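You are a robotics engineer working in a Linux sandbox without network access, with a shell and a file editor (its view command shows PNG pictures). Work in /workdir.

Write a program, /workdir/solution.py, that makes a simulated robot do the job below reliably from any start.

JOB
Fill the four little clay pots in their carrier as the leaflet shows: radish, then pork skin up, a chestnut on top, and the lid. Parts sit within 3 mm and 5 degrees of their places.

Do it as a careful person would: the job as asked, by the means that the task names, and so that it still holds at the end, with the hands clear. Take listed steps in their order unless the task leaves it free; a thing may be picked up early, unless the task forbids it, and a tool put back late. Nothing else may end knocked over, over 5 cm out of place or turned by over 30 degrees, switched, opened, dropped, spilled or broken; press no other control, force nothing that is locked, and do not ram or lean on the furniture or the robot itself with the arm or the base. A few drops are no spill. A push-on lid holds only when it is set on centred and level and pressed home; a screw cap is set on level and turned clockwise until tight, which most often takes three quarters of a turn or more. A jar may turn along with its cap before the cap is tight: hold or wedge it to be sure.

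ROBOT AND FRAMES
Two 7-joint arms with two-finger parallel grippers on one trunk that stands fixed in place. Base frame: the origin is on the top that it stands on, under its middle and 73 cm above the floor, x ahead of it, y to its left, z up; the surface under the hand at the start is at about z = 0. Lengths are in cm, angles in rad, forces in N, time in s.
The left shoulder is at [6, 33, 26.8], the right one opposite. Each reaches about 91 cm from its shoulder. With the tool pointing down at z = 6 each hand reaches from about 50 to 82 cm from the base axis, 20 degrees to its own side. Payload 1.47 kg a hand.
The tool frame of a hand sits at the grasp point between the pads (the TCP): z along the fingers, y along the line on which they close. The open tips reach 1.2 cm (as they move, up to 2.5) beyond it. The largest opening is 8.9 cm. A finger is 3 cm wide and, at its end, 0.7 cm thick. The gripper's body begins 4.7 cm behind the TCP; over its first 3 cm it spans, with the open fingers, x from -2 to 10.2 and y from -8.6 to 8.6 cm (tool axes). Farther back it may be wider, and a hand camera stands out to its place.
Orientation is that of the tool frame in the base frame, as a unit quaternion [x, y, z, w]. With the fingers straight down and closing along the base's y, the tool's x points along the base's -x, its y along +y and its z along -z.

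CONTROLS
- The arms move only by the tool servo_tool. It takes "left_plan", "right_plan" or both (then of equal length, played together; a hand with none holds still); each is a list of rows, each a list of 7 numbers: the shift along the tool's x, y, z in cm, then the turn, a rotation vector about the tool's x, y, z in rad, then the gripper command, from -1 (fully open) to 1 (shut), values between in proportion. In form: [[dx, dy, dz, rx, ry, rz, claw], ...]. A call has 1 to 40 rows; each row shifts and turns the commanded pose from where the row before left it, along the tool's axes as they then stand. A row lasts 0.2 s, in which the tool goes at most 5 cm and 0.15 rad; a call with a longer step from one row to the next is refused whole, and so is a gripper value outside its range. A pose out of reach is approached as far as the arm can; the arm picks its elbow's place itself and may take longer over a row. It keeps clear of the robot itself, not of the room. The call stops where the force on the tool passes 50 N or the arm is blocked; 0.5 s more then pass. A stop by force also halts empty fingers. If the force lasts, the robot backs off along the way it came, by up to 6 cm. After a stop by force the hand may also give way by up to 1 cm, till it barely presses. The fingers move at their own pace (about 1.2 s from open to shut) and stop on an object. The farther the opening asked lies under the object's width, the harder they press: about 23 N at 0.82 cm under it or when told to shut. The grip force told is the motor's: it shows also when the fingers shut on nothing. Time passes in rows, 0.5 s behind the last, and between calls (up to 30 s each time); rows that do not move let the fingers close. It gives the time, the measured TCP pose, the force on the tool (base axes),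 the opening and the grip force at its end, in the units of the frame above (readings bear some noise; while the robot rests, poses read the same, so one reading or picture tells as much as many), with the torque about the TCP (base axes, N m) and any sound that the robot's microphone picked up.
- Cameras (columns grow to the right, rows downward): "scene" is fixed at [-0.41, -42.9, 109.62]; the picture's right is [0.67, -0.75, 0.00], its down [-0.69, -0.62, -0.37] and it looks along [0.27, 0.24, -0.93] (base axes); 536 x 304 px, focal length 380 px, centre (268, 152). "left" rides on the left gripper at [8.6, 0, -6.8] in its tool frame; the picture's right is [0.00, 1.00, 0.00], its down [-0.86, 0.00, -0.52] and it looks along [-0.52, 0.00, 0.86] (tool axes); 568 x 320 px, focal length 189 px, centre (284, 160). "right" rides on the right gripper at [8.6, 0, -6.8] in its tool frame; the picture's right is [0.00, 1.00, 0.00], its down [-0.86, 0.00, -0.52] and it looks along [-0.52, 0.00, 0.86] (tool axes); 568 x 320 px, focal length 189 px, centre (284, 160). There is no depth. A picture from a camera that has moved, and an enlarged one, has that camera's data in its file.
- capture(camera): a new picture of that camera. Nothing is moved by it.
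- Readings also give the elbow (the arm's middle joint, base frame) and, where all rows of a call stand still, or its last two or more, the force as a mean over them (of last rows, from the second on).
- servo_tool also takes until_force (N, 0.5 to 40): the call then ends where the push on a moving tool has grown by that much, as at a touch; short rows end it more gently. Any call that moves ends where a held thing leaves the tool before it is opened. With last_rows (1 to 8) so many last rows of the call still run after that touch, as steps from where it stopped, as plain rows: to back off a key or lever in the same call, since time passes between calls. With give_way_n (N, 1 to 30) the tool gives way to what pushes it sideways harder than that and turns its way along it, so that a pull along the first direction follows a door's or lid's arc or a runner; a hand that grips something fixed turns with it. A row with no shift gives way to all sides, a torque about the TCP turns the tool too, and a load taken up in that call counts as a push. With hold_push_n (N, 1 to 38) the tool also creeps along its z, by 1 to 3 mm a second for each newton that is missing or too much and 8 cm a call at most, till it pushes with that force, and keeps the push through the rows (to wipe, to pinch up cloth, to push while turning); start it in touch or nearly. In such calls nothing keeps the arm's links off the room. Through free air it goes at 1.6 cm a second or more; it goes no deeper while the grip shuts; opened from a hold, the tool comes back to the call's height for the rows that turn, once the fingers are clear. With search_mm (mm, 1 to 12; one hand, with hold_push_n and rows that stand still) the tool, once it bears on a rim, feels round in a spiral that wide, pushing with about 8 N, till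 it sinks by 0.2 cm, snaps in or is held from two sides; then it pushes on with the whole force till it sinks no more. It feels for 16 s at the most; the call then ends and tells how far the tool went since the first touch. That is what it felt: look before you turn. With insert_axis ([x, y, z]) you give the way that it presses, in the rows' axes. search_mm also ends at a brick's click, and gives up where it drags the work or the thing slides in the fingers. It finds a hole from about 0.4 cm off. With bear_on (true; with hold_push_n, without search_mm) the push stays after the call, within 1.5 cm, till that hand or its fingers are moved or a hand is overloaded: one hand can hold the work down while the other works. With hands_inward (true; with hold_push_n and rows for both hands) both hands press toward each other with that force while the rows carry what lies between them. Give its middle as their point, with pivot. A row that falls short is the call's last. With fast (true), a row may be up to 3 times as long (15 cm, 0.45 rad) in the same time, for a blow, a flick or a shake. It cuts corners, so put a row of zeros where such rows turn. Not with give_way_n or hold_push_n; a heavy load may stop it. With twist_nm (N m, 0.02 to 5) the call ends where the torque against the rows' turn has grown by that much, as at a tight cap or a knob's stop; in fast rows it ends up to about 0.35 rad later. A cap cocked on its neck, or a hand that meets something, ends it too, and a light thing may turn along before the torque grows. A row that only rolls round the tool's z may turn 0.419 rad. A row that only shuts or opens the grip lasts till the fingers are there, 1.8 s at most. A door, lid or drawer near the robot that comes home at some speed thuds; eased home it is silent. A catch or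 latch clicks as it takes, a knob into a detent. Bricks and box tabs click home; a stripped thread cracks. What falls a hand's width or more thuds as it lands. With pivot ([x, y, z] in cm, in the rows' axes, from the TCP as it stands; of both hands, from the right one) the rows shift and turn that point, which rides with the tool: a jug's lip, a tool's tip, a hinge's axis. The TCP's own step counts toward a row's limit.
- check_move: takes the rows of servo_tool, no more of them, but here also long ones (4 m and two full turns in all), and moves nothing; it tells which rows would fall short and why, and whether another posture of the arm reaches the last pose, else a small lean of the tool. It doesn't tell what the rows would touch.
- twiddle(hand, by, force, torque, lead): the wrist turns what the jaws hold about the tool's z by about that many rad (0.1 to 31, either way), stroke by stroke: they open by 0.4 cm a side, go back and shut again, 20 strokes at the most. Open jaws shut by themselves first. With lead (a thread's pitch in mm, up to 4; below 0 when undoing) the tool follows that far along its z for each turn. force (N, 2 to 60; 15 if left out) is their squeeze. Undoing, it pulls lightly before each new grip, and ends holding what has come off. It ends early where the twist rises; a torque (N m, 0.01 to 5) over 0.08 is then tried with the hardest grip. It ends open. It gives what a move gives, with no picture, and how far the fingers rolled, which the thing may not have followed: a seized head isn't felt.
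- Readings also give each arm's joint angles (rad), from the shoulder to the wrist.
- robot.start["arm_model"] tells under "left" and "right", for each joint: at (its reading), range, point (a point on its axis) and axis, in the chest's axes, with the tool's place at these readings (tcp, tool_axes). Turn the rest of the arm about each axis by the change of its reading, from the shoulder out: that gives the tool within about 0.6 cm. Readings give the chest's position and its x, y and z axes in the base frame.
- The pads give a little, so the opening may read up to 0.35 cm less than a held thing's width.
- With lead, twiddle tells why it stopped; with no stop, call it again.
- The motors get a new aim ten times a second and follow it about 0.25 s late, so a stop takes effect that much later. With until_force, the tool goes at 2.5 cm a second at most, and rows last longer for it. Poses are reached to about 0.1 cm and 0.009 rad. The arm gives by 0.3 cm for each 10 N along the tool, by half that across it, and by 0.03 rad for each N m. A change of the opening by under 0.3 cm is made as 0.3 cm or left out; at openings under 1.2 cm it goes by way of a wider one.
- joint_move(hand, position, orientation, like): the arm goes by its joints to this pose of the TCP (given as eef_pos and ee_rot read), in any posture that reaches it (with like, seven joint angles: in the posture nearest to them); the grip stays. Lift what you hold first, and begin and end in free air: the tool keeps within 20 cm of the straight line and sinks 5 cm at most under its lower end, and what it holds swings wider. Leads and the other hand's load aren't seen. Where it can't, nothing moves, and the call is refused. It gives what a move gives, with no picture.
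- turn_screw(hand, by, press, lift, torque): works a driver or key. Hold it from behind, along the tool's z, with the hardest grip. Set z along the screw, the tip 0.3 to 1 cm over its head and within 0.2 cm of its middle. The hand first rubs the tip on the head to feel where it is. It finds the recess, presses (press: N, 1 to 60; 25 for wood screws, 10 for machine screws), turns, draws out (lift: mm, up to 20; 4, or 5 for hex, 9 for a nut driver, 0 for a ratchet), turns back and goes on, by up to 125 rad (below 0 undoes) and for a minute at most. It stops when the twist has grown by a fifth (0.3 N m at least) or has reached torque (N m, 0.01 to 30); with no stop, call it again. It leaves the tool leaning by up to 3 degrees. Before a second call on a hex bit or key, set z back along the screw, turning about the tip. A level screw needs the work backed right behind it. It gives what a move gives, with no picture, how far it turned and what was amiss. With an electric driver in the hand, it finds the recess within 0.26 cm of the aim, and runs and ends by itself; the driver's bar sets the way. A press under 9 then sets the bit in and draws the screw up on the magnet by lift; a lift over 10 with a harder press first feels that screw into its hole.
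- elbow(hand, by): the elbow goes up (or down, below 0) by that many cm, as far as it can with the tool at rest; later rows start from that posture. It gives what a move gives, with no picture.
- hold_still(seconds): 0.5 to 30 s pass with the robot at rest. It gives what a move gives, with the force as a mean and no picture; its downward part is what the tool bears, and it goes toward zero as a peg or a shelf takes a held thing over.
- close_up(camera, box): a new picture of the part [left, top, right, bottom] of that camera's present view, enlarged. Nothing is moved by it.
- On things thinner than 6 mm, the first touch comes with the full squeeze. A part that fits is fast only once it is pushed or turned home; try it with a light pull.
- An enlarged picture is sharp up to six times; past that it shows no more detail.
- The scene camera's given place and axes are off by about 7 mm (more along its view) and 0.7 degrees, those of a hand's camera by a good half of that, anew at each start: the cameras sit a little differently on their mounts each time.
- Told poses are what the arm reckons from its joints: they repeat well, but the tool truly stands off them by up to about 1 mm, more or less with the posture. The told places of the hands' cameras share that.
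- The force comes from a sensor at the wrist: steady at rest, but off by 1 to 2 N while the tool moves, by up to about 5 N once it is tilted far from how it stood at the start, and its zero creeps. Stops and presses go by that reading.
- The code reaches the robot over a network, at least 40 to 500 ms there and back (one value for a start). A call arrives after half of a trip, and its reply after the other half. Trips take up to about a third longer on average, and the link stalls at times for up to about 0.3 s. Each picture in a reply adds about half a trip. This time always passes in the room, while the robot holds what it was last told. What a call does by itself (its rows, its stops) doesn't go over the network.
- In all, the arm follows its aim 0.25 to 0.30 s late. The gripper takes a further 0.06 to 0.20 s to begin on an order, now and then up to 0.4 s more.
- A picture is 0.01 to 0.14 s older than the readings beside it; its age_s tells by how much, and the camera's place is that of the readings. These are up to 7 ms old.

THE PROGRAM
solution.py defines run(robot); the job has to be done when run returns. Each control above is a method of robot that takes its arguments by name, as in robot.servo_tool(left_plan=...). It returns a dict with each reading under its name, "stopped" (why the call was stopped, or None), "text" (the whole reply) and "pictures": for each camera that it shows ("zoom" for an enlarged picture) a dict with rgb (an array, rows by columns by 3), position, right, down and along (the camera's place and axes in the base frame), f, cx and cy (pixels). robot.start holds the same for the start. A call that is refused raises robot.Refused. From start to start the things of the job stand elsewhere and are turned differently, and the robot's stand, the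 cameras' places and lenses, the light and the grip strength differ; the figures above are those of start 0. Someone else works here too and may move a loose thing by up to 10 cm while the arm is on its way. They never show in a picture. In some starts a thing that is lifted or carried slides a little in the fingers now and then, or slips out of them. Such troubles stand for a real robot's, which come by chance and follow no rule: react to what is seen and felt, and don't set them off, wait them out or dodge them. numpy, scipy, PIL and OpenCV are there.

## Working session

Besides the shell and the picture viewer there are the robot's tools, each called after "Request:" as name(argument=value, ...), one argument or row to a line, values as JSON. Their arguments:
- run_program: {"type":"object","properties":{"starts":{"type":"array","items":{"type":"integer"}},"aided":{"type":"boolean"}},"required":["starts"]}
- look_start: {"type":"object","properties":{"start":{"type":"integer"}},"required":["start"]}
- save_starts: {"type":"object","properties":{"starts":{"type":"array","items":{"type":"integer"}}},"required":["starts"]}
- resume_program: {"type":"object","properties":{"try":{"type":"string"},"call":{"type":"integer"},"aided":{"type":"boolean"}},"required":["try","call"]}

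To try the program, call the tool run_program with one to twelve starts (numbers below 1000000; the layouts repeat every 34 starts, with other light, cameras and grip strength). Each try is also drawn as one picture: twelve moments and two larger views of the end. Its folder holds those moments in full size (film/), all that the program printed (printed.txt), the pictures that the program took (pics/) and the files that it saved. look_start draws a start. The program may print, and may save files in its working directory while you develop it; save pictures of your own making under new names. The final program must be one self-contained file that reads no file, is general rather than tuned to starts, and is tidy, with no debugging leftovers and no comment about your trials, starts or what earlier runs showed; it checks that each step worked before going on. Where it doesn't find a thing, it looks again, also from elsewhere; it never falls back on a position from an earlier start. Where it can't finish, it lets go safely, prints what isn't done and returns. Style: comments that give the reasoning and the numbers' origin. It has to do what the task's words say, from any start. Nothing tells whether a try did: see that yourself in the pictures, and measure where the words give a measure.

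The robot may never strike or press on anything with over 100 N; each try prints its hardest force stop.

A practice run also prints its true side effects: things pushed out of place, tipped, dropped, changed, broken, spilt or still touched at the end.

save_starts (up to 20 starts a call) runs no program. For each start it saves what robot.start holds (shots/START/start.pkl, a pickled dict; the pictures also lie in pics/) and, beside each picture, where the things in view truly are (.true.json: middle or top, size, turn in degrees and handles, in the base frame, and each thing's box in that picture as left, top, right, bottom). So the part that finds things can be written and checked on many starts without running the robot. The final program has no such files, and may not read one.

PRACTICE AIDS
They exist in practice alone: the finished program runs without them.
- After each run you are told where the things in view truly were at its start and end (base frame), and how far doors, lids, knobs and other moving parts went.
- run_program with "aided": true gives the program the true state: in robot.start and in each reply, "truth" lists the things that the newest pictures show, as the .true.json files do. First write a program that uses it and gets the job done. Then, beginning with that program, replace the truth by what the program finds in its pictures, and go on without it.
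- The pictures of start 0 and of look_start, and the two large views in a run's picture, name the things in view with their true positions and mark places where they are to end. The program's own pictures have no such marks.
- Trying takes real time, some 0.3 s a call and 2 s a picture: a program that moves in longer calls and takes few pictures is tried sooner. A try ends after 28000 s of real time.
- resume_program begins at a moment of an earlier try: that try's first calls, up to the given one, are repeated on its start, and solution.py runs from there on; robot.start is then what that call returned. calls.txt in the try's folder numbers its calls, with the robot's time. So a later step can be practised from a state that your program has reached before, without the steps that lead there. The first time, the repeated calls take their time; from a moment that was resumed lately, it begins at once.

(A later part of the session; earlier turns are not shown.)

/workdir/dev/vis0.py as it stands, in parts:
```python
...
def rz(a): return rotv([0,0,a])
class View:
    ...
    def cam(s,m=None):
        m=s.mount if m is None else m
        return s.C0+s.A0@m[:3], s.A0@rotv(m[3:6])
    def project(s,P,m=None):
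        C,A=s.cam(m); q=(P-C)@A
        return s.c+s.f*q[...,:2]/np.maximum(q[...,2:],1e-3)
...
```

```bash
cd /workdir; cat dev/cal2.py; cat dev/layouts.txt | head -120
```

```text
import sys; sys.path.insert(0,'dev')
from vis0 import *
log=pickle.load(open('runs/014_start1/views.pkl','rb'))
M={}
for hand in ['left','right']:
  for mode in ['holes']:
    vs=[View(l[2],None) for l in log if l[0]==hand and l[1]=='cal']
    x0=np.r_[np.zeros(6),28.2,-9.5,np.radians(-93),5.2,3.7,10.6,0,0,0]; x=x0.copy()
    free=list(range(9))+{'fixed':[],'free':[9,10,11],'k1':[10,11,12,13],'holes':[10]}[mode]
    def proj(v,P,x):
        C,A=v.cam(x[:6]); q=(P-C)@A; p=q[...,:2]/q[...,2:]
        return v.c+v.f*(1+x[12])*p*(1+x[13]*(p**2).sum(-1,keepdims=True))
    def pts(x):
        L=[ring(x[10],2,48,(a*x[9],b*x[9])) for a in (1,-1) for b in (1,-1)]
        s=np.linspace(-8,8,24)
        if mode!='holes': L+=[np.stack([s*0+x[11],s,s*0+2],1)@rz(k*np.pi/2).T for k in range(4)]
        return [l@rz(x[8]).T+[x[6],x[7],0] for l in L]
    for reach in [14,8,4,2.5,2.5]:
        obs=[]
        for v in vs:
            for j,P in enumerate(pts(x)):
                uv=proj(v,P,x)
                if j<4: n=normals(uv); sg=1
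                else:
                    n=normals(uv,False); n*=np.sign(n[0]@(uv[0]-proj(v,np.array([x[6],x[7],2]),x))); sg=-1
                o,b,ok=edges(v.lum if reach<10 else -cv2.GaussianBlur(v.red,(0,0),2),uv,n,reach,sg)
                obs.append((v,j,uv+o[:,None]*n,n,ok))
        def res(y,sep=False):
            z=x.copy(); z[free]=y
            L=pts(z); r=[(np.sum((proj(v,L[j],z)-t)*n,1))[ok] for v,j,t,n,ok in obs]
            return r if sep else np.concatenate(r+[[(z[8]-x0[8])*3000]])
        x[free]=least_squares(res,x[free],loss='cauchy',f_scale=reach/6).x
    r=res(x[free]); print(hand,mode,x[:3].round(3),np.degrees(x[3:6]).round(3),x[6:8].round(3),np.degrees(x[8]).round(2),x[9:].round(4),len(r),np.median(abs(r)).round(3))
    if mode=='holes': M[hand]=x[:6]
pickle.dump(M,open('dev/mount1.pkl','wb'))
0 L [38.75, -5.57, 30.79] R [6.85, -73.05, 27.07] cam [ -0. -43. 110.] 379.7 188.6 188.6 (320, 568, 3)
     bamboo carrier (30.2,-19.1,1|-93) {(21.2, 21.2, 2.0)}
     braised pork squ (49,-22.6,1.8|-86) (49,-29.2,1.8|-96) (49,-35.8,1.8|-88) {(3.4, 3.4, 2.6)}
     glazed chestnut (26.3,-60.3,1.4|-95) (32.2,-60.9,1.4|-45) (38.2,-61.3,1.4|5) {(2.9, 2.8, 1.9)}
     little clay lid (27.1,-36.8,1.9|-88) (16.8,-37.2,1.9|-93) (39.1,-36.1,1.9|-89) {(8.0, 8.0, 3.7)}
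     little clay pot (18.1,0.3,3.1|-44) (13.6,15.4,3.1|54) (37.3,0.1,3.1|10) {(9.4, 7.9, 6.2)}
     radish round (48,13.3,1.3|-90) (48,6.1,1.3|-90) (48,-1.1,1.3|-90) {(4.2, 4.2, 1.5)}
1 L [50.46, 2.04, 34.1] R [45.6, -45.01, 24.15] cam [ -30. -150.   98.] 417.6 188.6 188.6 (320, 568, 3)
     bamboo carrier (28.2,-9.5,1|-93) {(21.2, 21.2, 2.0)}
     braised pork squ (47.2,-11.1,1.8|-85) (47.3,-17.7,1.8|-95) (47.4,-24.3,1.8|-87) {(3.4, 3.4, 2.6)}
     glazed chestnut (23.9,-53.5,1.4|-91) (29.8,-53.7,1.4|-41) (35.8,-53.7,1.4|9) {(2.9, 2.8, 1.9)}
     little clay lid (20.6,-27.7,1.9|-87) (25.2,-40,1.9|-11) (36.9,-27,1.9|-87) {(8.0, 8.0, 3.7)}
     little clay pot (24.6,23.6,3.1|-164) (37.2,9.3,3.1|-1) (37.3,20,3.1|11) {(9.4, 7.9, 6.2)}
     radish round (48,23.3,1.3|-90) (48,16.1,1.3|-90) (48,8.9,1.3|-90) {(4.2, 4.2, 1.5)}
2 L [45.53, -8.32, 29.77] R [36.05, -49.45, 35.02] cam [ -42. -118.   85.] 417.6 188.6 188.6 (320, 568, 3)
     bamboo carrier (30.8,-21,1|-95) {(21.2, 21.2, 2.0)}
     braised pork squ (49.3,-19.6,1.8|-86) (49.3,-26.2,1.8|-96) (49.3,-32.8,1.8|-88) {(3.4, 3.4, 2.6)}
     glazed chestnut (25.9,-59.6,1.4|-90) (31.9,-59.7,1.4|-40) (37.8,-59.6,1.4|10) {(2.9, 2.8, 1.9)}
     little clay lid (21.5,-41.3,1.9|-95) (34.8,-69.2,1.9|-16) (36.5,-38.4,1.9|-89) {(8.0, 8.0, 3.7)}
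     little clay pot (18.8,-1.4,3.1|20) (12.5,16.5,3.1|138) (33.6,-2.3,3.1|-6) {(9.4, 7.9, 6.2)}
     radish round (48,13.3,1.3|-90) (48,6.1,1.3|-90) (48,-1.1,1.3|-90) {(4.2, 4.2, 1.5)}
3 L [39.05, -3.09, 30.36] R [32.19, -49.65, 30.99] cam [-12.  23.  92.] 333.0 188.6 188.6 (320, 568, 3)
     bamboo carrier (28.7,-21,1|-86) {(21.2, 21.2, 2.0)}
     braised pork squ (48.3,-20.7,1.8|-89) (47.9,-27.3,1.8|-99) (47.5,-33.9,1.8|-91) {(3.4, 3.4, 2.6)}
     glazed chestnut (23.4,-62.6,1.4|-91) (29.3,-62.8,1.4|-41) (35.3,-62.8,1.4|9) {(2.9, 2.8, 1.9)}
     little clay lid (31.3,-50.5,1.9|106) (33.3,-38.5,1.9|-80) {(8.0, 8.0, 3.7)}
     little clay pot (23.3,-1,3.1|14) (15.7,14.3,3.1|75) (36.2,-1.9,3.1|-6) (35,12.1,3.1|6) {(9.4, 7.9, 6.2)}
     radish round (48,13.3,1.3|-90) (48,6.1,1.3|-90) (48,-1.1,1.3|-90) {(4.2, 4.2, 1.5)}
4 L [46.28, -0.28, 34.54] R [43.46, -47.03, 25.08] cam [ -17. -110.   88.] 417.6 188.6 188.6 (320, 568, 3)
     bamboo carrier (31.1,-9.8,1|-89) {(21.2, 21.2, 2.0)}
     braised pork squ (48.6,-10.4,1.8|-90) (48.2,-16.9,1.8|-100) (47.7,-23.5,1.8|-92) {(3.4, 3.4, 2.6)}
     glazed chestnut (28.6,-54.5,1.4|-89) (34.6,-54.5,1.4|-39) (40.5,-54.3,1.4|11) {(2.9, 2.8, 1.9)}
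     little clay lid (17.9,-32.8,1.9|-84) (29.1,-42,1.9|-94) (34.9,-26.7,1.9|-83) {(8.0, 8.0, 3.7)}
     little clay pot (21.9,8,3.1|-12) (35,13.7,3.1|-6) (34.8,27.6,3.1|145) {(9.4, 7.9, 6.2)}
     radish round (48,23.3,1.3|-90) (48,16.1,1.3|-90) (48,8.9,1.3|-90) {(4.2, 4.2, 1.5)}
5 L [45.92, -5.76, 25.25] R [6.85, -73.02, 32.09] cam [-10.  -2.  78.] 195.0 188.6 188.6 (320, 568, 3)
     bamboo carrier (23.8,-14.5,1|-84) {(21.2, 21.2, 2.0)}
     braised pork squ (43.8,-16.1,1.8|-87) (43.6,-22.7,1.8|-97) (43.4,-29.3,1.8|-89) {(3.4, 3.4, 2.6)}
     glazed chestnut (20.4,-57.5,1.4|-98) (26.3,-58.4,1.4|-48) (32.2,-59.1,1.4|2) {(2.9, 2.8, 1.9)}
     little clay lid (20.1,-33.9,1.9|-76) (19.5,-47.4,1.9|-94) (33.8,-32.5,1.9|-95) {(8.0, 8.0, 3.7)}
     little clay pot (16.2,6.3,3.1|-14) (4.2,17.7,3.1|-92) (31.1,3.6,3.1|1) {(9.4, 7.9, 6.2)}
     radish round (43,18.3,1.3|-90) (43,11.1,1.3|-90) (43,3.9,1.3|-90) {(4.2, 4.2, 1.5)}
6 L [38.75, -5.15, 31.62] R [36.62, -52.57, 33.23] cam [ -9. -89.  73.] 331.4 188.6 188.6 (320, 568, 3)
     bamboo carrier (32.3,-20,1|-90) {(21.2, 21.2, 2.0)}
     braised pork squ (49.3,-19.6,1.8|-86) (49.3,-26.2,1.8|-96) (49.3,-32.8,1.8|-88) {(3.4, 3.4, 2.6)}
     glazed chestnut (33,-60.5,1.4|-107) (38.7,-62.2,1.4|-57) (44.4,-63.9,1.4|-7) {(2.9, 2.8, 1.9)}
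     little clay lid (20.6,-36.9,1.9|-103) (8.7,-48.8,1.9|-25) (32.1,-37.5,1.9|-75) {(8.0, 8.0, 3.7)}
     little clay pot (22.7,-0.1,3.1|-33) (22.6,15.5,3.1|137) (36.1,-0.1,3.1|-8) {(9.4, 7.9, 6.2)}
     radish round (48,13.3,1.3|-90) (48,6.1,1.3|-90) (48,-1.1,1.3|-90) {(4.2, 4.2, 1.5)}
7 L [43.65, 30.78, 28.9] R [43.99, -14.4, 27.51] cam [ 8. 86. 66.] 349.5 188.6 188.6 (320, 568, 3)
     bamboo carrier (27.6,11.2,1|-93) {(21.2, 21.2, 2.0)}
     braised pork squ (47.9,7.9,1.8|-84) (48.2,1.3,1.8|-94) (48.4,-5.3,1.8|-86) {(3.4, 3.4, 2.6)}
     glazed chestnut (25.3,-34.5,1.4|-85) (31.2,-34.1,1.4|-35) (37.1,-33.5,1.4|15) {(2.9, 2.8, 1.9)}
     little clay lid (24.2,-7.6,1.9|-102) (37.6,-21.3,1.9|-81) (37.4,-8,1.9|-77) {(8.0, 8.0, 3.7)}
     little clay pot (21.7,29.1,3.1|-9) (24.3,41.3,3.1|16) (37.7,31.7,3.1|5) {(9.4, 7.9, 6.2)}
     radish round (48,43.3,1.3|-90) (48,36.1,1.3|-90) (48,28.9,1.3|-90) {(4.2, 4.2, 1.5)}
8 L [46.28, -1.77, 26.2] R [36.83, -48.77, 30.83] cam [ -41. -148.  114.] 417.6 188.6 188.6 (320, 568, 3)
     bamboo carrier (31.8,-18.7,1|-89) {(21.2, 21.2, 2.0)}
     braised pork squ (49.3,-19.6,1.8|-86) (49.3,-26.2,1.8|-96) (49.3,-32.8,1.8|-88) {(3.4, 3.4, 2.6)}
     glazed chestnut (23.9,-65.4,1.4|-78) (29.7,-64.3,1.4|-28) (35.5,-63,1.4|22) {(2.9, 2.8, 1.9)}
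     little clay lid (20.5,-45.2,1.9|37) (36.5,-49,1.9|-67) (38.1,-35.2,1.9|-92) {(8.0, 8.0, 3.7)}
     little clay pot (14.9,15.1,3.1|-146) (37,-0.8,3.1|-11) (30.4,16.9,3.1|138) {(9.4, 7.9, 6.2)}
     radish round (48,13.3,1.3|-90) (48,6.1,1.3|-90) (48,-1.1,1.3|-90) {(4.2, 4.2, 1.5)}
9 L [46.29, 0.74, 28.75] R [41.39, -48.89, 29.85] cam [ -36. -132.  119.] 417.6 188.6 188.6 (320, 568, 3)
     bamboo carrier (31.8,-11.7,1|-90) {(21.2, 21.2, 2.0)}
     braised pork squ (49.3,-9.6,1.8|-86) (49.3,-16.2,1.8|-96) (49.3,-22.8,1.8|-88) {(3.4, 3.4, 2.6)}
     glazed chestnut (28.1,-54.7,1.4|-84) (34,-54.2,1.4|-34) (40,-53.5,1.4|16) {(2.9, 2.8, 1.9)}
     little clay lid (22.8,-29.5,1.9|-89) (29.7,-40.4,1.9|-69) (38.3,-28.4,1.9|-84) {(8.0, 8.0, 3.7)}
     little clay pot (17.3,6.5,3.1|-10) (31.1,5.9,3.1|-1) (31.4,16,3.1|3) {(9.4, 7.9, 6.2)}
     radish round (48,23.3,1.3|-90) (48,16.1,1.3|-90) (48,8.9,1.3|-90) {(4.2, 4.2, 1.5)}
10 L [45.97, -5.11, 24.69] R [18.69, -71.05, 28.43] cam [-13.  24.  88.] 310.1 188.6 188.6 (320, 568, 3)
     bamboo carrier (29.6,-18.9,1|-88) {(21.2, 21.2, 2.0)}
     braised pork squ (49.3,-19.6,1.8|-86) (49.3,-26.2,1.8|-96) (49.3,-32.8,1.8|-88) {(3.4, 3.4, 2.6)}
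     glazed chestnut (30.4,-61.9,1.4|-95) (36.4,-62.5,1.4|-45) (42.3,-63,1.4|5) {(2.9, 2.8, 1.9)}
     little clay lid (20.6,-38.7,1.9|-73) (4.8,-47.6,1.9|-91) (35.5,-47.5,1.9|-161) {(8.0, 8.0, 3.7)}
     little clay pot (21.9,-1.1,3.1|-7) (19,15.8,3.1|-76) (37.1,-1.7,3.1|-3) {(9.4, 7.9, 6.2)}
     radish round (48,13.3,1.3|-90) (48,6.1,1.3|-90) (48,-1.1,1.3|-90) {(4.2, 4.2, 1.5)}
11 L [46.26, -0.69, 32.32] R [43.21, -47.34, 26.7] cam [ -8. -70.  87.] 279.4 188.6 188.6 (320, 568, 3)
     bamboo carrier (29.6,-10.2,1|-84) {(21.2, 21.2, 2.0)}
     braised pork squ (48.5,-10.1,1.8|-87) (48.3,-16.7,1.8|-97) (48.2,-23.3,1.8|-89) {(3.4, 3.4, 2.6)}
     glazed chestnut (22.4,-54.1,1.4|-86) (28.4,-53.8,1.4|-36) (34.3,-53.3,1.4|14) {(2.9, 2.8, 1.9)}
     little clay lid (23,-27.6,1.9|-87) (23.8,-43,1.9|-82) (36.4,-28.9,1.9|-109) {(8.0, 8.0, 3.7)}
     little clay pot (25.9,9.2,3.1|3) (37.3,8.5,3.1|4) (35,26.4,3.1|-45) {(9.4, 7.9, 6.2)}
     radish round (47.9,23.9,1.3|-90) (47.9,16.7,1.3|-90) (47.9,9.5,1.3|-90) {(4.2, 4.2, 1.5)}
12 L [53.3, 0.15, 24.38] R [46.58, -44.01, 27.14] cam [  7. -95.  64.] 324.9 188.6 188.6 (320, 568, 3)
     bamboo carrier (29.8,-9.6,1|-84) {(21.2, 21.2, 2.0)}
     braised pork squ (46.9,-8.5,1.8|-85) (47,-15.1,1.8|-95) (47.1,-21.7,1.8|-87) {(3.4, 3.4, 2.6)}
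     glazed chestnut (21.9,-55.3,1.4|-73) (27.6,-53.5,1.4|-23) (33.2,-51.7,1.4|27) {(2.9, 2.8, 1.9)}
     little clay lid (21.1,-27.6,1.9|-83) (27.3,-38.7,1.9|-101) (37.3,-27.2,1.9|-86) {(8.0, 8.0, 3.7)}
     little clay pot (22.9,9.5,3.1|-26) (36.3,9.8,3.1|0) (36.1,24.9,3.1|113) {(9.4, 7.9, 6.2)}
     radish round (48,23.3,1.3|-90) (48,16.1,1.3|-90) (48,8.9,1.3|-90) {(4.2, 4.2, 1.5)}
13 L [46.24, -0.06, 33.77] R [40.24, -35.12, 28.89] cam [ -1. -90.  62.] 337.9 188.6 188.6 (320, 568, 3)
     bamboo carrier (32.3,-10,1|-90) {(21.2, 21.2, 2.0)}
     braised pork squ (49.3,-9.6,1.8|-86) (49.3,-16.2,1.8|-96) (49.3,-22.8,1.8|-88) {(3.4, 3.4, 2.6)}
     glazed chestnut (30.5,-56.4,1.4|-71) (36.1,-54.6,1.4|-21) (41.7,-52.5,1.4|29) {(2.9, 2.8, 1.9)}
     little clay lid (27.8,-27.8,1.9|-91) (31.7,-38.5,1.9|-93) (38.2,-28.7,1.9|-90) {(8.0, 8.0, 3.7)}
     little clay pot (24.2,7.7,3.1|8) (36,7.1,3.1|0) (35.7,25.3,3.1|-176) {(9.4, 7.9, 6.2)}
     radish round (48,23.3,1.3|-90) (48,16.1,1.3|-90) (48,8.9,1.3|-90) {(4.2, 4.2, 1.5)}
14 L [38.77, -5.65, 31.18] R [6.86, -73.04, 33.1] cam [ -17. -112.   34.] 417.6 188.6 188.6 (320, 568, 3)
     bamboo carrier (31.2,-19.9,1|-89) {(21.2, 21.2, 2.0)}
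     braised pork squ (48.8,-21.2,1.8|-86) (48.7,-27.8,1.8|-96) (48.7,-34.4,1.8|-88) {(3.4, 3.4, 2.6)}
     glazed chestnut (19.5,-64.5,1.4|-81) (25.4,-63.7,1.4|-31) (31.3,-62.6,1.4|19) {(2.9, 2.8, 1.9)}
     little clay lid (26.3,-39.9,1.9|-81) (11.8,-47.4,1.9|-141) (38.1,-38.5,1.9|-94) {(8.0, 8.0, 3.7)}
     little clay pot (22.8,-0.9,3.1|-15) (14.1,14.1,3.1|96) (36,-1.6,3.1|13) {(9.4, 7.9, 6.2)}
     radish round (48,13.3,1.3|-90) (48,6.1,1.3|-90) (48,-1.1,1.3|-90) {(4.2, 4.2, 1.5)}
15 L [46.07, -5.0, 24.18] R [6.82, -73.05, 35.04] cam [  3. -47. 110.] 257.1 188.6 188.6 (320, 568, 3)
     bamboo carrier (29.7,-21,1|-88) {(21.2, 21.2, 2.0)}
     braised pork squ (48.9,-19.8,1.8|-88) (48.8,-26.4,1.8|-98) (48.6,-33,1.8|-90) {(3.4, 3.4, 2.6)}
     glazed chestnut (14.5,-61.8,1.4|-99) (20.3,-62.7,1.4|-49) (26.2,-63.6,1.4|1) {(2.9, 2.8, 1.9)}
     little clay lid (25.7,-37.8,1.9|-91) (16.6,-49.6,1.9|-34) (57.1,-53.8,1.9|14) {(8.0, 8.0, 3.7)}
     little clay pot (19.7,0.6,3.1|11) (18.5,14.1,3.1|-15) (37.1,-3.3,3.1|-4) {(9.4, 7.9, 6.2)}
     radish round (48,13.3,1.3|-90) (48,6.1,1.3|-90) (48,-1.1,1.3|-90) {(4.2, 4.2, 1.5)}
16 L [45.63, -7.6, 25.78] R [44.11, -46.46, 29.53] cam [ -64. -137.  101.] 417.6 188.6 188.6 (320, 568, 3)
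     bamboo carrier (31,-21.1,1|-90) {(21.2, 21.2, 2.0)}
     braised pork squ (49.1,-19.3,1.8|-86) (49.1,-25.9,1.8|-96) (49.2,-32.5,1.8|-88) {(3.4, 3.4, 2.6)}
     glazed chestnut (31.7,-60.6,1.4|-102) (37.5,-61.9,1.4|-52) (43.3,-63,1.4|-2) {(2.9, 2.8, 1.9)}
     little clay lid (22.2,-40.9,1.9|-130) (20.2,-54,1.9|-2) (34.3,-37.9,1.9|-90) {(8.0, 8.0, 3.7)}
     little clay pot (15,-2.3,3.1|-31) (8.3,11,3.1|85) (32.4,-0.8,3.1|-4) {(9.4, 7.9, 6.2)}
     radish round (48,13.3,1.3|-90) (48,6.1,1.3|-90) (48,-1.1,1.3|-90) {(4.2, 4.2, 1.5)}
17 L [46.16, -2.99, 33.96] R [6.82, -73.06, 27.89] cam [   8. -107.   66.] 347.0 188.6 188.6 (320, 568, 3)
```

```bash
cd /workdir; cat dev/nut.py; cat dev/mont.py; cat dev/plotlay.py; cat solution.py; python3 -c "
import pickle
s=pickle.load(open('shots/0/start.pkl','rb'))
print(s.keys()); print(s['arm_model']); print(s['text'])"
```

```text
import sys; sys.path.insert(0,'dev')
from vis0 import *
log=pickle.load(open('runs/014_start1/views.pkl','rb'));M=pickle.load(open('dev/mount1.pkl','rb'))
nuts=[([23.9,-53.5],-91),([29.8,-53.7],-41),([35.8,-53.7],9)]
S=[];k=-1;vid=0
for l in log:
    if l[1]!='nut': continue
    k+=1; c,yaw=nuts[k%3]; c=np.r_[c,0.45]; v=View(l[2],M['right']); C,A=v.cam()
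    uc=v.project(c+[0,0,.9]); r=1.4*v.f/((c-C)@A[:,2])
    if uc[1]<r*1.1 or uc[1]>320-r*1.1: continue
    b=cv2.GaussianBlur(v.blue,(0,0),1)
    a=np.arange(180)*2*np.pi/180; n=np.stack([np.cos(a),np.sin(a)],1)
    t=np.arange(0.4*r,1.7*r,0.5); prof=sample(b,uc+t[None,:,None]*n[:,None])
    i=np.argmax(prof>-0.3,1); out=prof[np.arange(180),np.minimum(i+16,len(t)-1)]
    good=(i>0)&(out>-0.05)
    uv=uc+t[i,None]*n
    o,s,ok=edges(v.log[...,0]*0+np.sqrt(v.rgb[...,0].astype('f4'))-np.sqrt(v.rgb[...,2].astype('f4')),uv,n,3,-1); uv=uv+o[:,None]*n
    bad=~good; uv=uv[good]; idx=np.nonzero(good)[0]
    R=rz(np.radians(yaw))
    rays=np.c_[(uv-v.c)/v.f,np.ones(len(uv))]@A.T
    for d in n[::2]:
        j=np.argmax(uv@d)
        if bad[(idx[j]+np.arange(-6,7))%180].any(): continue
        tg=A@np.r_[-d[1],d[0],0]; N=np.cross(rays[j],tg); N/=np.linalg.norm(N)
        if N@(c+[0,0,.9]-C)>0: N=-N
        S.append((*(R.T@N),N@(C-c),vid,k%3))
    vid+=1
S=np.array(S); N=S[:,:3]; h=S[:,3].copy(); vi=S[:,4].astype(int); print(len(S),vid)
K=72; i=np.arange(K)+.5; z=1-2*i/K; ph=i*2.39996; D=np.stack([np.sqrt(1-z*z)*np.cos(ph),np.sqrt(1-z*z)*np.sin(ph),z],1)
Vx=D*[1.35,1.35,.95]+[0,0,.95]; V0=Vx.copy(); off=np.zeros((vid,3))
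for it in range(400):
    T=max(0.002,0.05*0.985**it)
    s=N@Vx.T; w=np.exp((s-s.max(1,keepdims=True))/T); w/=w.sum(1,keepdims=True)
    r=h-np.sum(N*off[vi],1)-(w*s).sum(1); rc=np.clip(r,-.05,.05)
    for j in range(K):
        H=(N*w[:,j:j+1]).T@N+np.eye(3)*0.5; Vx[j]+=0.5*np.linalg.solve(H,(w[:,j]*rc)@N)
    Vx[:,2]=np.maximum(Vx[:,2],0)
    if it>20:
      for q in range(vid):
        m=vi==q; off[q]+=0.3*np.linalg.solve(N[m].T@N[m]+np.eye(3)*2,rc[m]@N[m]-2*off[q]*0.3)
      off-=off.mean(0)
print('rms',r.std(),np.median(abs(r)),'offs',abs(off).max(0))
from scipy.spatial import ConvexHull
Vx=Vx[ConvexHull(Vx).vertices]; print(len(Vx),Vx.min(0),Vx.max(0)); np.save('dev/nut.npy',Vx)
for a in range(0,180,10):
    d=np.array([np.cos(np.radians(a)),np.sin(np.radians(a)),0]); s=Vx@d; p,q=Vx[s.argmax()],Vx[s.argmin()]
    print(a,round(s.max()-s.min(),2),'mid',round((s.max()+s.min())/2,2),'z',p[2].round(2),q[2].round(2),'lever',round((p-q)@[-d[1],d[0],0],2))
# lid profile
from prof import plane
out=[]
for l in log[-2:]:
    v=View(l[2],M['left']); O=np.array([36.94,-19.95,25.89-4.8]); out.append(plane(v,O,np.array([1.,0,0]),np.array([0,0,1.]),10,6,80,-1)); print(v.cam()[0])
cv2.imwrite('dev/img/t.png',np.hstack(out))
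import sys,cv2,numpy as np,glob
# usage: mont.py cols scale flip files...
cols=int(sys.argv[1]);sc=float(sys.argv[2]);flip=int(sys.argv[3]);fs=sys.argv[4:]
ims=[]
for f in fs:
    im=cv2.imread(f)
    if flip: im=im[::-1,::-1]
    im=cv2.resize(im,(int(568*sc),int(320*sc)),interpolation=cv2.INTER_CUBIC if sc>1 else cv2.INTER_AREA)
    cv2.putText(im,f.split('/')[-1][:-4],(3,14),0,0.45,(0,255,255),1);ims.append(im)
while len(ims)%cols: ims.append(ims[0]*0)
cv2.imwrite('dev/img/t.png',np.vstack([np.hstack(ims[i:i+cols]) for i in range(0,len(ims),cols)]))
import json,pickle,numpy as np,cv2
def truth(s):
    T={}
    for c in ['scene','left','right']:
        d=json.load(open(f'shots/{s}/pics/000_{c}.true.json'))
        for k,v in d.items():
            if isinstance(v,list):
                for t in v: T[(t['name'],tuple(t['centre']))]=t
    return list(T.values())
if __name__=='__main__':
  ims=[]
  K=1.9
  names=set()
  for s in range(34):
    im=np.full((150,310,3),255,np.uint8)
    P=lambda x,y:(int(150-y*K),int(130-x*K))
    for y in (33,-33): cv2.circle(im,P(6,y),int(6.3*K),(0,0,0),1)
    cv2.circle(im,P(0,0),2,(0,0,0),-1)
    for t in truth(s):
        n=t['name'];x,y,z=t['centre'];names.add(n)
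        col={'bamboo carrier':(0,180,220),'little clay pot':(0,0,200),'little clay lid':(200,0,200),'radish round':(120,120,120),'braised pork square':(0,60,120),'glazed chestnut':(0,160,0)}.get(n,(255,0,0))
        if n=='bamboo carrier':
            a=np.radians(t['yaw']);R=np.array([[np.cos(a),-np.sin(a)],[np.sin(a),np.cos(a)]])
            cv2.polylines(im,[np.array([P(*(np.array([x,y])+R@np.array(c)*10.6)) for c in [(1,1),(1,-1),(-1,-1),(-1,1)]])],True,col,1)
        else:
            cv2.circle(im,P(x,y),int(t['size'][1]/2*K),col,1)
            if 'pot' in n:
                a=np.radians(t['yaw']);cv2.line(im,P(x+4.7*np.cos(a),y+4.7*np.sin(a)),P(x-4.7*np.cos(a),y-4.7*np.sin(a)),col,1)
    cv2.putText(im,str(s),(3,15),0,0.5,(0,0,0),1);cv2.rectangle(im,(0,0),(309,149),(200,200,200),1)
    ims.append(im)
  ims.append(ims[0]*0)
  cv2.imwrite('dev/img/lay.png',np.vstack([np.hstack(ims[i*5:i*5+5]) for i in range(7)]))
  print(names)
  import collections
  D=collections.defaultdict(list)
  for s in range(34):
    for t in truth(s): D[t['name']].append(t['centre']+[t['yaw'],t['tilt']]+t['size'])
  for n,v in D.items():
    v=np.array(v);print(n,len(v),'\n  min',v.min(0),'\n  max',v.max(0))
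import numpy as np, cv2, pickle
from scipy.spatial.transform import Rotation as Rot
def down(yaw=0.0, pitch=0.0):
    # pitch>0 : fingers lean toward the tool's -x (away from camera)
    return Rot.from_euler('z',yaw).as_matrix() @ np.diag([-1.,1,-1]) @ Rot.from_euler('y',-pitch).as_matrix()
class Bot:
    def __init__(s,robot):
        s.r=robot; s.last=robot.start; s.claw={'left':-1.,'right':-1.}
    def pose(s,h):
        return np.array(s.last[h+'_eef_pos'],float), Rot.from_quat(s.last[h+'_ee_rot']).as_matrix()
    def rows(s,h,p,R,step=4.5,turn=0.14):
        p0,R0=s.pose(h); p=np.array(p,float)
        rv=Rot.from_matrix(R0.T@R).as_rotvec()
        n=max(1,int(np.ceil(max(np.linalg.norm(p-p0)/step,np.linalg.norm(rv)/turn))))
        rows=[];Rc=R0
        for i in range(n):
            rows.append([*map(float,Rc.T@(p-p0)/n),*map(float,rv/n),s.claw[h]])
            Rc=Rc@Rot.from_rotvec(rv/n).as_matrix()
        return rows
    def go(s,h,p,R=None,step=4.5,**kw):
        if R is None: R=s.pose(h)[1]
        rows=s.rows(h,p,R,step)
        for i in range(0,len(rows),40):
            s.last=s.r.servo_tool(**{h+'_plan':rows[i:i+40]},**kw)
        q,Q=s.pose(h)
        print('go',h,np.round(p,2),'err',np.round(q-p,2),np.round(Rot.from_matrix(R.T@Q).as_rotvec(),3),s.last['stopped'],'F',s.last[h+'_force'],'t',s.last['time_s'],list(s.last.get('pictures',{})))
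        return s.last
    def grip(s,h,c):
        s.claw[h]=c
        s.last=s.r.servo_tool(**{h+'_plan':[[0,0,0,0,0,0,c]]})
        print('grip',h,c,s.last[h+'_width'],s.last[h+'_finger_force'])
        return s.last
def zoom_at(b,cam,P,half):
    p,R=b.pose(cam)
    c=p+R@np.array([8.6,0,-6.8]); v=R.T@(np.array(P)-c)
    a=v@np.array([-0.517,0,0.856]); u=284+188.6*v[1]/a; w=160+188.6*(v@np.array([-0.856,0,-0.517]))/a
    h=188.6*half/a
    return b.r.close_up(camera=cam,box=[max(0,int(u-h*1.775)),max(0,int(w-h)),min(568,int(u+h*1.775)),min(320,int(w+h))])
def longrow(b,h,poses):
    p0,R0=b.pose(h); rows=[]
    for p,R in poses:
        p=np.array(p,float)
        rows.append([*map(float,R0.T@(p-p0)),*map(float,Rot.from_matrix(R0.T@R).as_rotvec()),b.claw[h]]); p0,R0=p,R
    return rows

def camview(C,yaw,pitch):
    R=down(yaw,pitch); return np.array(C,float)-R@np.array([8.6,0,-6.8]),R
def yawto(b,h,p,yaw0,yaw1,pitch=0):
    n=max(1,int(np.ceil(abs(yaw1-yaw0)/2.5)));p0=b.pose(h)[0]
    for i in range(1,n+1): b.go(h,p0+(np.array(p)-p0)*i/n,down(yaw0+(yaw1-yaw0)*i/n,pitch*i/n))
def width(b,h,w): return b.grip(h,float(np.clip(1-w/4.45,-1,1)))
def touch(b,h,dist,step=0.1,F=3,tag=''):
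    n=int(round(dist/step)); z0=b.pose(h)[0][2]
    for i in range(0,n,40):
        b.last=b.r.servo_tool(**{h+'_plan':[[0,0,step,0,0,0,b.claw[h]]]*min(40,n-i)},until_force=F)
        if b.last['stopped']: break
    print('touch',tag,b.last[h+'_eef_pos'],b.last[h+'_force'],b.last[h+'_width'],b.last['stopped'],b.last['time_s'])
def quiet(b,h,p,R=None,step=4.5):
    import io,contextlib
    with contextlib.redirect_stdout(io.StringIO()): b.go(h,p,R,step)
def tell(b,h,name,P,half=5):
    r=zoom_at(b,h,P,half)
    print('TRUE',[(t['name'][-6:],t['centre'],t['yaw'],t['tilt']) for t in r['truth'] if np.hypot(t['centre'][0]-P[0],t['centre'][1]-P[1])<3])
    return r
def run(robot):
    b=Bot(robot); log=[]; pi=np.pi
    def shot(h,name,P=None,half=None):
        r=robot.capture(camera=h) if P is None else zoom_at(b,h,P,half)
        log.append((h,name,list(r['pictures'].values())[0],r.get('truth'),b.last))
    c=[28.2,-9.5,2]
    quiet(b,'right',[25,-60,30],down(0))
    for h in ['left','right']:
        quiet(b,h,[35,-9.5,30],down(0.8))
        for z,yaw in [(30,.5),(30,1),(30,1.5),(16,1.5),(16,1),(16,.5)]:
            quiet(b,h,[c[0],c[1],z],down(yaw*pi)); shot(h,'cal',c,12.5)
        if h=='left': quiet(b,h,[25,40,30],down(pi/2))
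    h='right'
    nuts=[[23.9,-53.5,1.4],[29.8,-53.7,1.4],[35.8,-53.7,1.4]]
    quiet(b,h,[32,-45,20],down(0.3))
    for yaw in [0.2,1.2,2.2,3.2,4.2]:
        d=np.array([np.cos(yaw),np.sin(yaw),0])
        for back,z,p in [(3,15,0),(12,8.5,0.45)]:
            quiet(b,h,*camview(np.array([30,-53.7,z])-d*back,yaw,p))
            for n in nuts:
                try: shot(h,'nut',n,2.3)
                except robot.Refused: pass
            if back==3: shot(h,'wide')
        quiet(b,h,[30,-53.7,14],down(yaw))
    for r in [11,13,15,17,19]:
        for yaw in [pi/2,pi,1.5*pi]:
            quiet(b,h,[32,-33,20],down(yaw))
            for t in ([0,0.3,0.6] if yaw==pi else [0]):
                a=robot.check_move(right_plan=longrow(b,h,[([6+r,-33,12],down(yaw,t)),([6+r,-33,5],down(yaw,t))]))
                print(r,round(yaw,1),t,a['text'][28:130])
    R=down(1.5*pi); x,y=36.9,-27
    quiet(b,h,[x,y,13],R); width(b,h,3); quiet(b,h,[x,y,4.8],R,2); width(b,h,0); quiet(b,h,[x,y,12],R,2); quiet(b,h,[x,-20,26],R)
    quiet(b,'left',[37,15,22],down(pi)); quiet(b,'left',[37,5,22],down(1.5*pi,0.0))
    for z in (22.5,17):
        quiet(b,'left',*camview([37,2,z],1.5*pi,0.9)); shot('left','lid',[x,-20,22.5],4); print(b.last['right_eef_pos'],b.last['right_width'])
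    pickle.dump(log,open('views.pkl','wb'))
dict_keys(['stopped', 'text', 'time_s', 'left_eef_pos', 'left_ee_rot', 'left_force', 'left_moment', 'left_width', 'left_finger_force', 'left_joint angles', 'left_elbow', 'right_eef_pos', 'right_ee_rot', 'right_force', 'right_moment', 'right_width', 'right_finger_force', 'right_joint angles', 'right_elbow', 'chest position', 'chest axes', 'pictures', 'arm_model'])
{'left': {'at': [0.77493, 0.09093, 0.09687, 1.70396, -0.0089, 1.34687, -2.26875], 'range': [[-3.05433, 3.05433], [-2.02458, 2.05949], [-3.05433, 3.05433], [-0.05236, 3.15905], [-3.05433, 3.05433], [-1.65806, 3.10669], [-3.05433, 3.05433]], 'point': [[6.0, 33.0, 0.0], [6.0, 33.0, 0.0], [7.9, 31.14, 29.18], [11.26, 27.14, 28.71], [33.87, 0.26, 28.67], [33.87, 0.26, 28.67], [38.75, -5.56, 18.97]], 'axis': [[0.0, 0.0, -1.0], [0.6996, 0.7145, 0.0], [-0.0649, 0.0635, -0.9959], [0.7652, 0.6437, -0.0088], [-0.6262, 0.7474, 0.2218], [0.7665, 0.6423, -0.0002], [0.0, 0.0003, 1.0]], 'slides': [False, False, False, False, False, False, False], 'tcp': [38.75, -5.57, 3.99], 'tool_axes': [[-1.0, 0.0006, 0.0], [0.0006, 1.0, -0.0003], [0.0, -0.0003, -1.0]]}, 'right': {'at': [-1.48318, -0.25656, -0.06004, 2.18428, -0.01641, 1.21335, 1.60588], 'range': [[-3.05433, 3.05433], [-2.02458, 2.05949], [-3.05433, 3.05433], [-0.05236, 3.15905], [-3.05433, 3.05433], [-1.65806, 3.10669], [-3.05433, 3.05433]], 'point': [[6.0, -33.0, 0.0], [6.0, -33.0, 0.0], [5.35, -25.59, 28.34], [5.48, -30.67, 29.67], [6.58, -65.45, 24.95], [6.58, -65.45, 24.95], [6.85, -73.05, 15.25]], 'axis': [[0.0, 0.0, 1.0], [0.9962, 0.0875, 0.0], [-0.0222, 0.2527, 0.9673], [0.9994, 0.0295, 0.0152], [0.033, -0.9362, -0.3498], [0.9994, 0.0353, -0.0001], [-0.0001, -0.0001, -1.0]], 'slides': [False, False, False, False, False, False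, False], 'tcp': [6.84, -73.05, 0.27], 'tool_axes': [[-1.0, -0.0002, 0.0001], [-0.0002, 1.0, -0.0001], [-0.0001, -0.0001, -1.0]]}}
time_s: 0.0
left_eef_pos: [38.75, -5.57, 30.79]
left_ee_rot: [0.0, 1.0, 0.0, 0.0]
left_force: [0.0, 0.0, 0.0]
left_moment: [0.0, 0.0, 0.0]
left_width: 8.9
left_finger_force: 0.0
left_joint angles: [0.775, 0.091, 0.098, 1.703, -0.009, 1.347, -2.269]
left_elbow: [11.3, 27.09, 55.5]
right_eef_pos: [6.85, -73.05, 27.07]
right_ee_rot: [0.0, 1.0, 0.0, 0.0]
right_force: [0.0, 0.0, 0.0]
right_moment: [0.0, 0.0, 0.0]
right_width: 8.9
right_finger_force: 0.1
right_joint angles: [-1.484, -0.257, -0.059, 2.185, -0.016, 1.213, 1.606]
right_elbow: [5.51, -30.71, 56.49]
chest position: [-0.02, 0.01, 26.79]
chest axes: [[1.0, 0.0, 0.0], [0.0, 1.0, 0.0], [0.0, 0.0, 1.0]]
```

View /workdir/start0/pics/000_left.png

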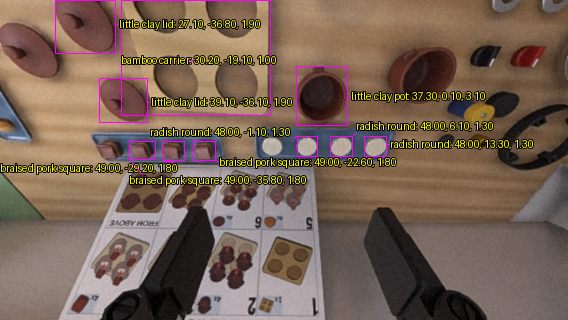

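```bash
cd /workdir; python3 dev/mont.py 2 1 0 runs/005_start0/pics/006_zoom.png runs/005_start0/pics/010_zoom.png runs/005_start0/pics/011_zoom.png; ls runs/005_start0/pics runs/014_start1/pics | head -80
```

```text
runs/005_start0/pics:
000_left.json
000_left.png
000_right.json
000_right.png
000_scene.json
000_scene.png
005_left.json
005_left.png
006_zoom.json
006_zoom.png
007_zoom.json
007_zoom.png
009_left.json
009_left.png
010_zoom.json
010_zoom.png
011_zoom.json
011_zoom.png
013_zoom.json
013_zoom.png
016_zoom.json
016_zoom.png
019_zoom.json
019_zoom.png
020_zoom.json
020_zoom.png

runs/014_start1/pics:
000_left.json
000_left.png
000_right.json
000_right.png
000_scene.json
000_scene.png
005_zoom.json
005_zoom.png
007_zoom.json
007_zoom.png
010_zoom.json
010_zoom.png
012_zoom.json
012_zoom.png
014_zoom.json
014_zoom.png
017_zoom.json
017_zoom.png
023_zoom.json
023_zoom.png
025_zoom.json
025_zoom.png
028_zoom.json
028_zoom.png
030_zoom.json
030_zoom.png
033_zoom.json
033_zoom.png
035_zoom.json
035_zoom.png
039_zoom.json
039_zoom.png
040_zoom.json
040_zoom.png
041_zoom.json
041_zoom.png
042_right.json
042_right.png
044_zoom.json
044_zoom.png
045_zoom.json
045_zoom.png
046_zoom.json
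046_zoom.png
050_zoom.json
050_zoom.png
051_zoom.json
051_zoom.png
052_zoom.json
052_zoom.png
053_right.json
```

View /workdir/dev/img/t.png

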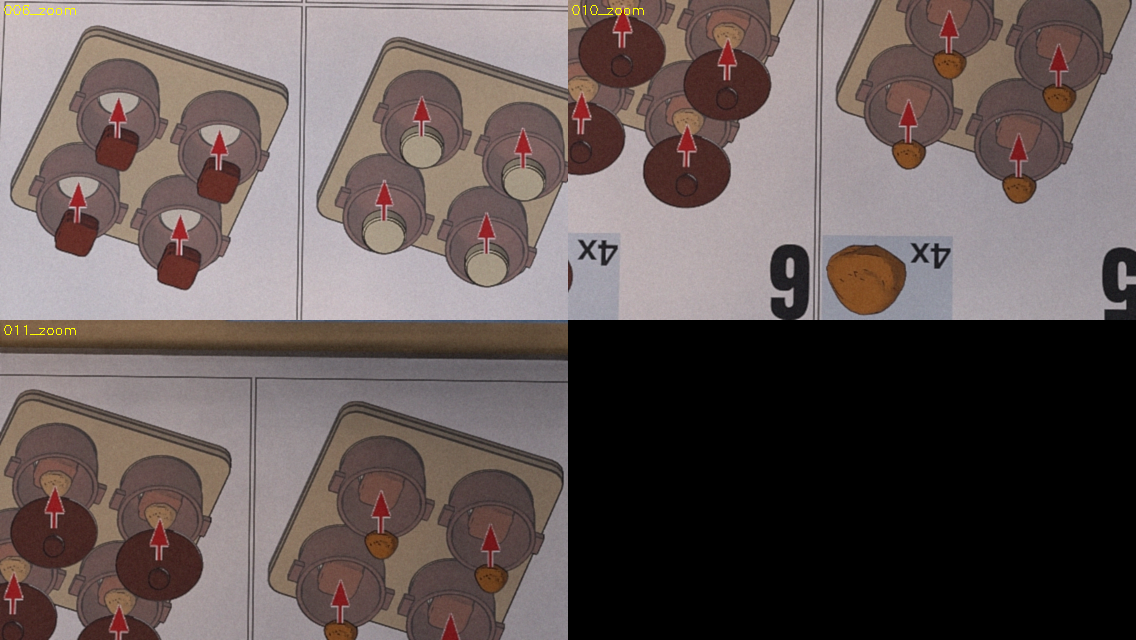

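```bash
cd /workdir; cat > dev/t1.py <<'E'
import sys; sys.path.insert(0,'dev')
from vis0 import *
log=pickle.load(open('runs/014_start1/views.pkl','rb'));M=pickle.load(open('dev/mount1.pkl','rb'))
nuts=[([23.9,-53.5],-91),([29.8,-53.7],-41),([35.8,-53.7],9)]
ims=[];k=-1
for l in log:
    if l[1]!='nut': continue
    k+=1; c,yaw=nuts[k%3]; c=np.r_[c,1.4]; v=View(l[2],M['right']); C,A=v.cam()
    uc=v.project(c); r=2.0*v.f/((c-C)@A[:,2])
    im=cv2.warpAffine(v.rgb[...,::-1],np.array([[r/90,0,uc[0]-r],[0,r/90,uc[1]-r]]),(180,180),flags=cv2.WARP_INVERSE_MAP|cv2.INTER_LINEAR)
    d=rz(-np.radians(yaw))@(C-c)
    cv2.putText(im,'%d az%d el%d'%(k,np.degrees(np.arctan2(d[1],d[0])),np.degrees(np.arctan2(d[2],np.hypot(*d[:2])))),(2,12),0,0.4,(0,255,255),1)
    ims.append(im)
print(len(ims))
while len(ims)%6: ims.append(ims[0]*0)
cv2.imwrite('dev/img/t.png',np.vstack([np.hstack(ims[i:i+6]) for i in range(0,len(ims),6)]))
E
python3 dev/t1.py
```

```text
30
```

View /workdir/dev/img/t.png

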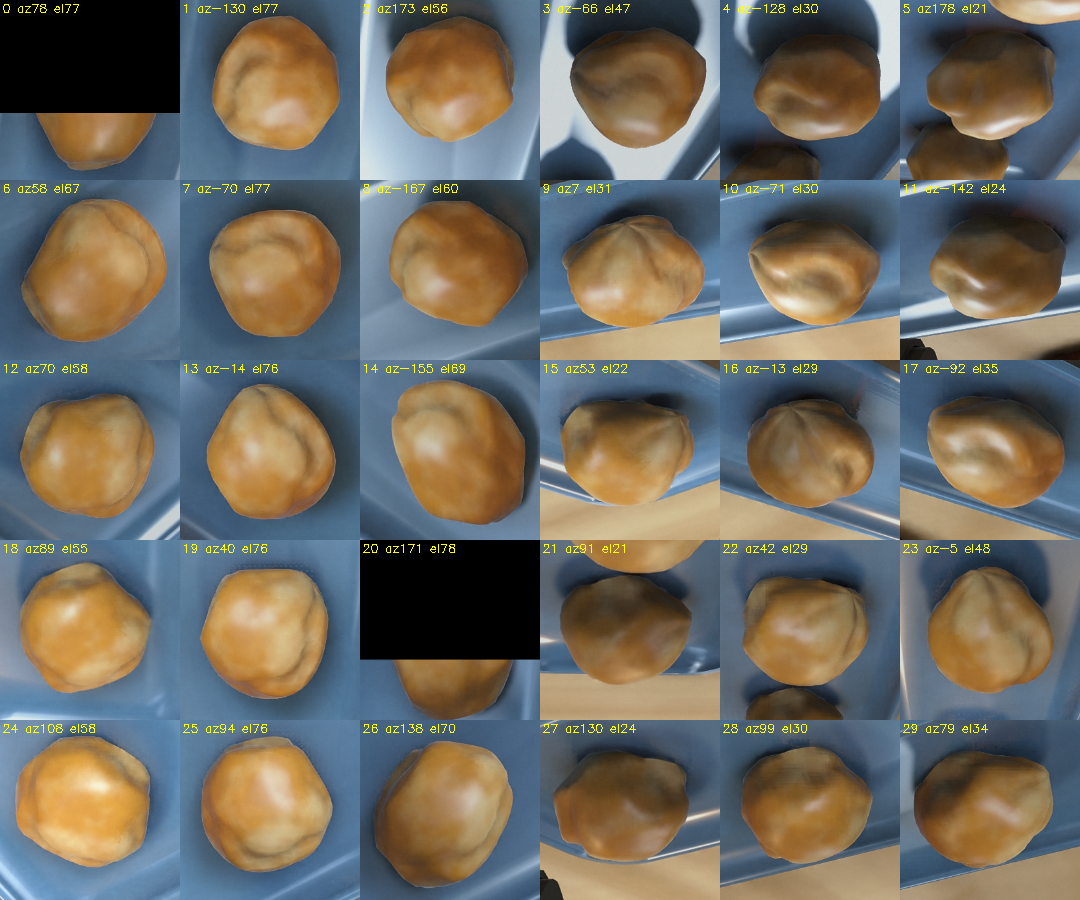

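```bash
cd /workdir; sed -i 's/uv=uv+o\[:,None\]\*n$/uv=uv+np.where(ok,o,0)[:,None]*n; good\&=ok/' dev/nut.py; sed -i '/^# lid profile/,$d' dev/nut.py; python3 dev/nut.py
```

```text
1510 28
rms 0.005846200860741383 0.0036949377439232656 offs [0.05296908 0.06768923 0.05903004]
71 [-1.57846047e+00 -1.40603157e+00  3.81987346e-04] [1.35512663 1.3987374  2.03007431]
0 2.93 mid -0.11 z 0.66 0.72 lever -0.14
10 2.92 mid -0.1 z 0.66 0.98 lever 0.21
20 2.93 mid -0.12 z 0.62 0.98 lever -0.18
30 2.91 mid -0.15 z 0.81 0.86 lever -0.01
40 2.87 mid -0.18 z 0.84 0.86 lever -0.17
50 2.85 mid -0.15 z 0.86 0.86 lever 0.13
60 2.89 mid -0.1 z 0.86 1.03 lever 0.13
70 2.87 mid -0.06 z 0.58 1.03 lever -0.09
80 2.88 mid -0.03 z 0.58 0.94 lever -0.16
90 2.8 mid -0.0 z 0.58 0.94 lever -0.65
100 2.74 mid 0.03 z 0.22 1.24 lever -0.15
110 2.7 mid 0.06 z 0.27 1.24 lever -0.2
120 2.72 mid 0.09 z 0.39 1.19 lever 0.19
130 2.77 mid 0.12 z 0.39 1.05 lever 0.25
140 2.81 mid 0.11 z 0.39 1.03 lever 0.13
150 2.85 mid 0.11 z 0.47 1.03 lever 0.26
160 2.92 mid 0.13 z 0.72 0.61 lever 0.29
170 2.96 mid 0.13 z 0.72 0.58 lever 0.08
```

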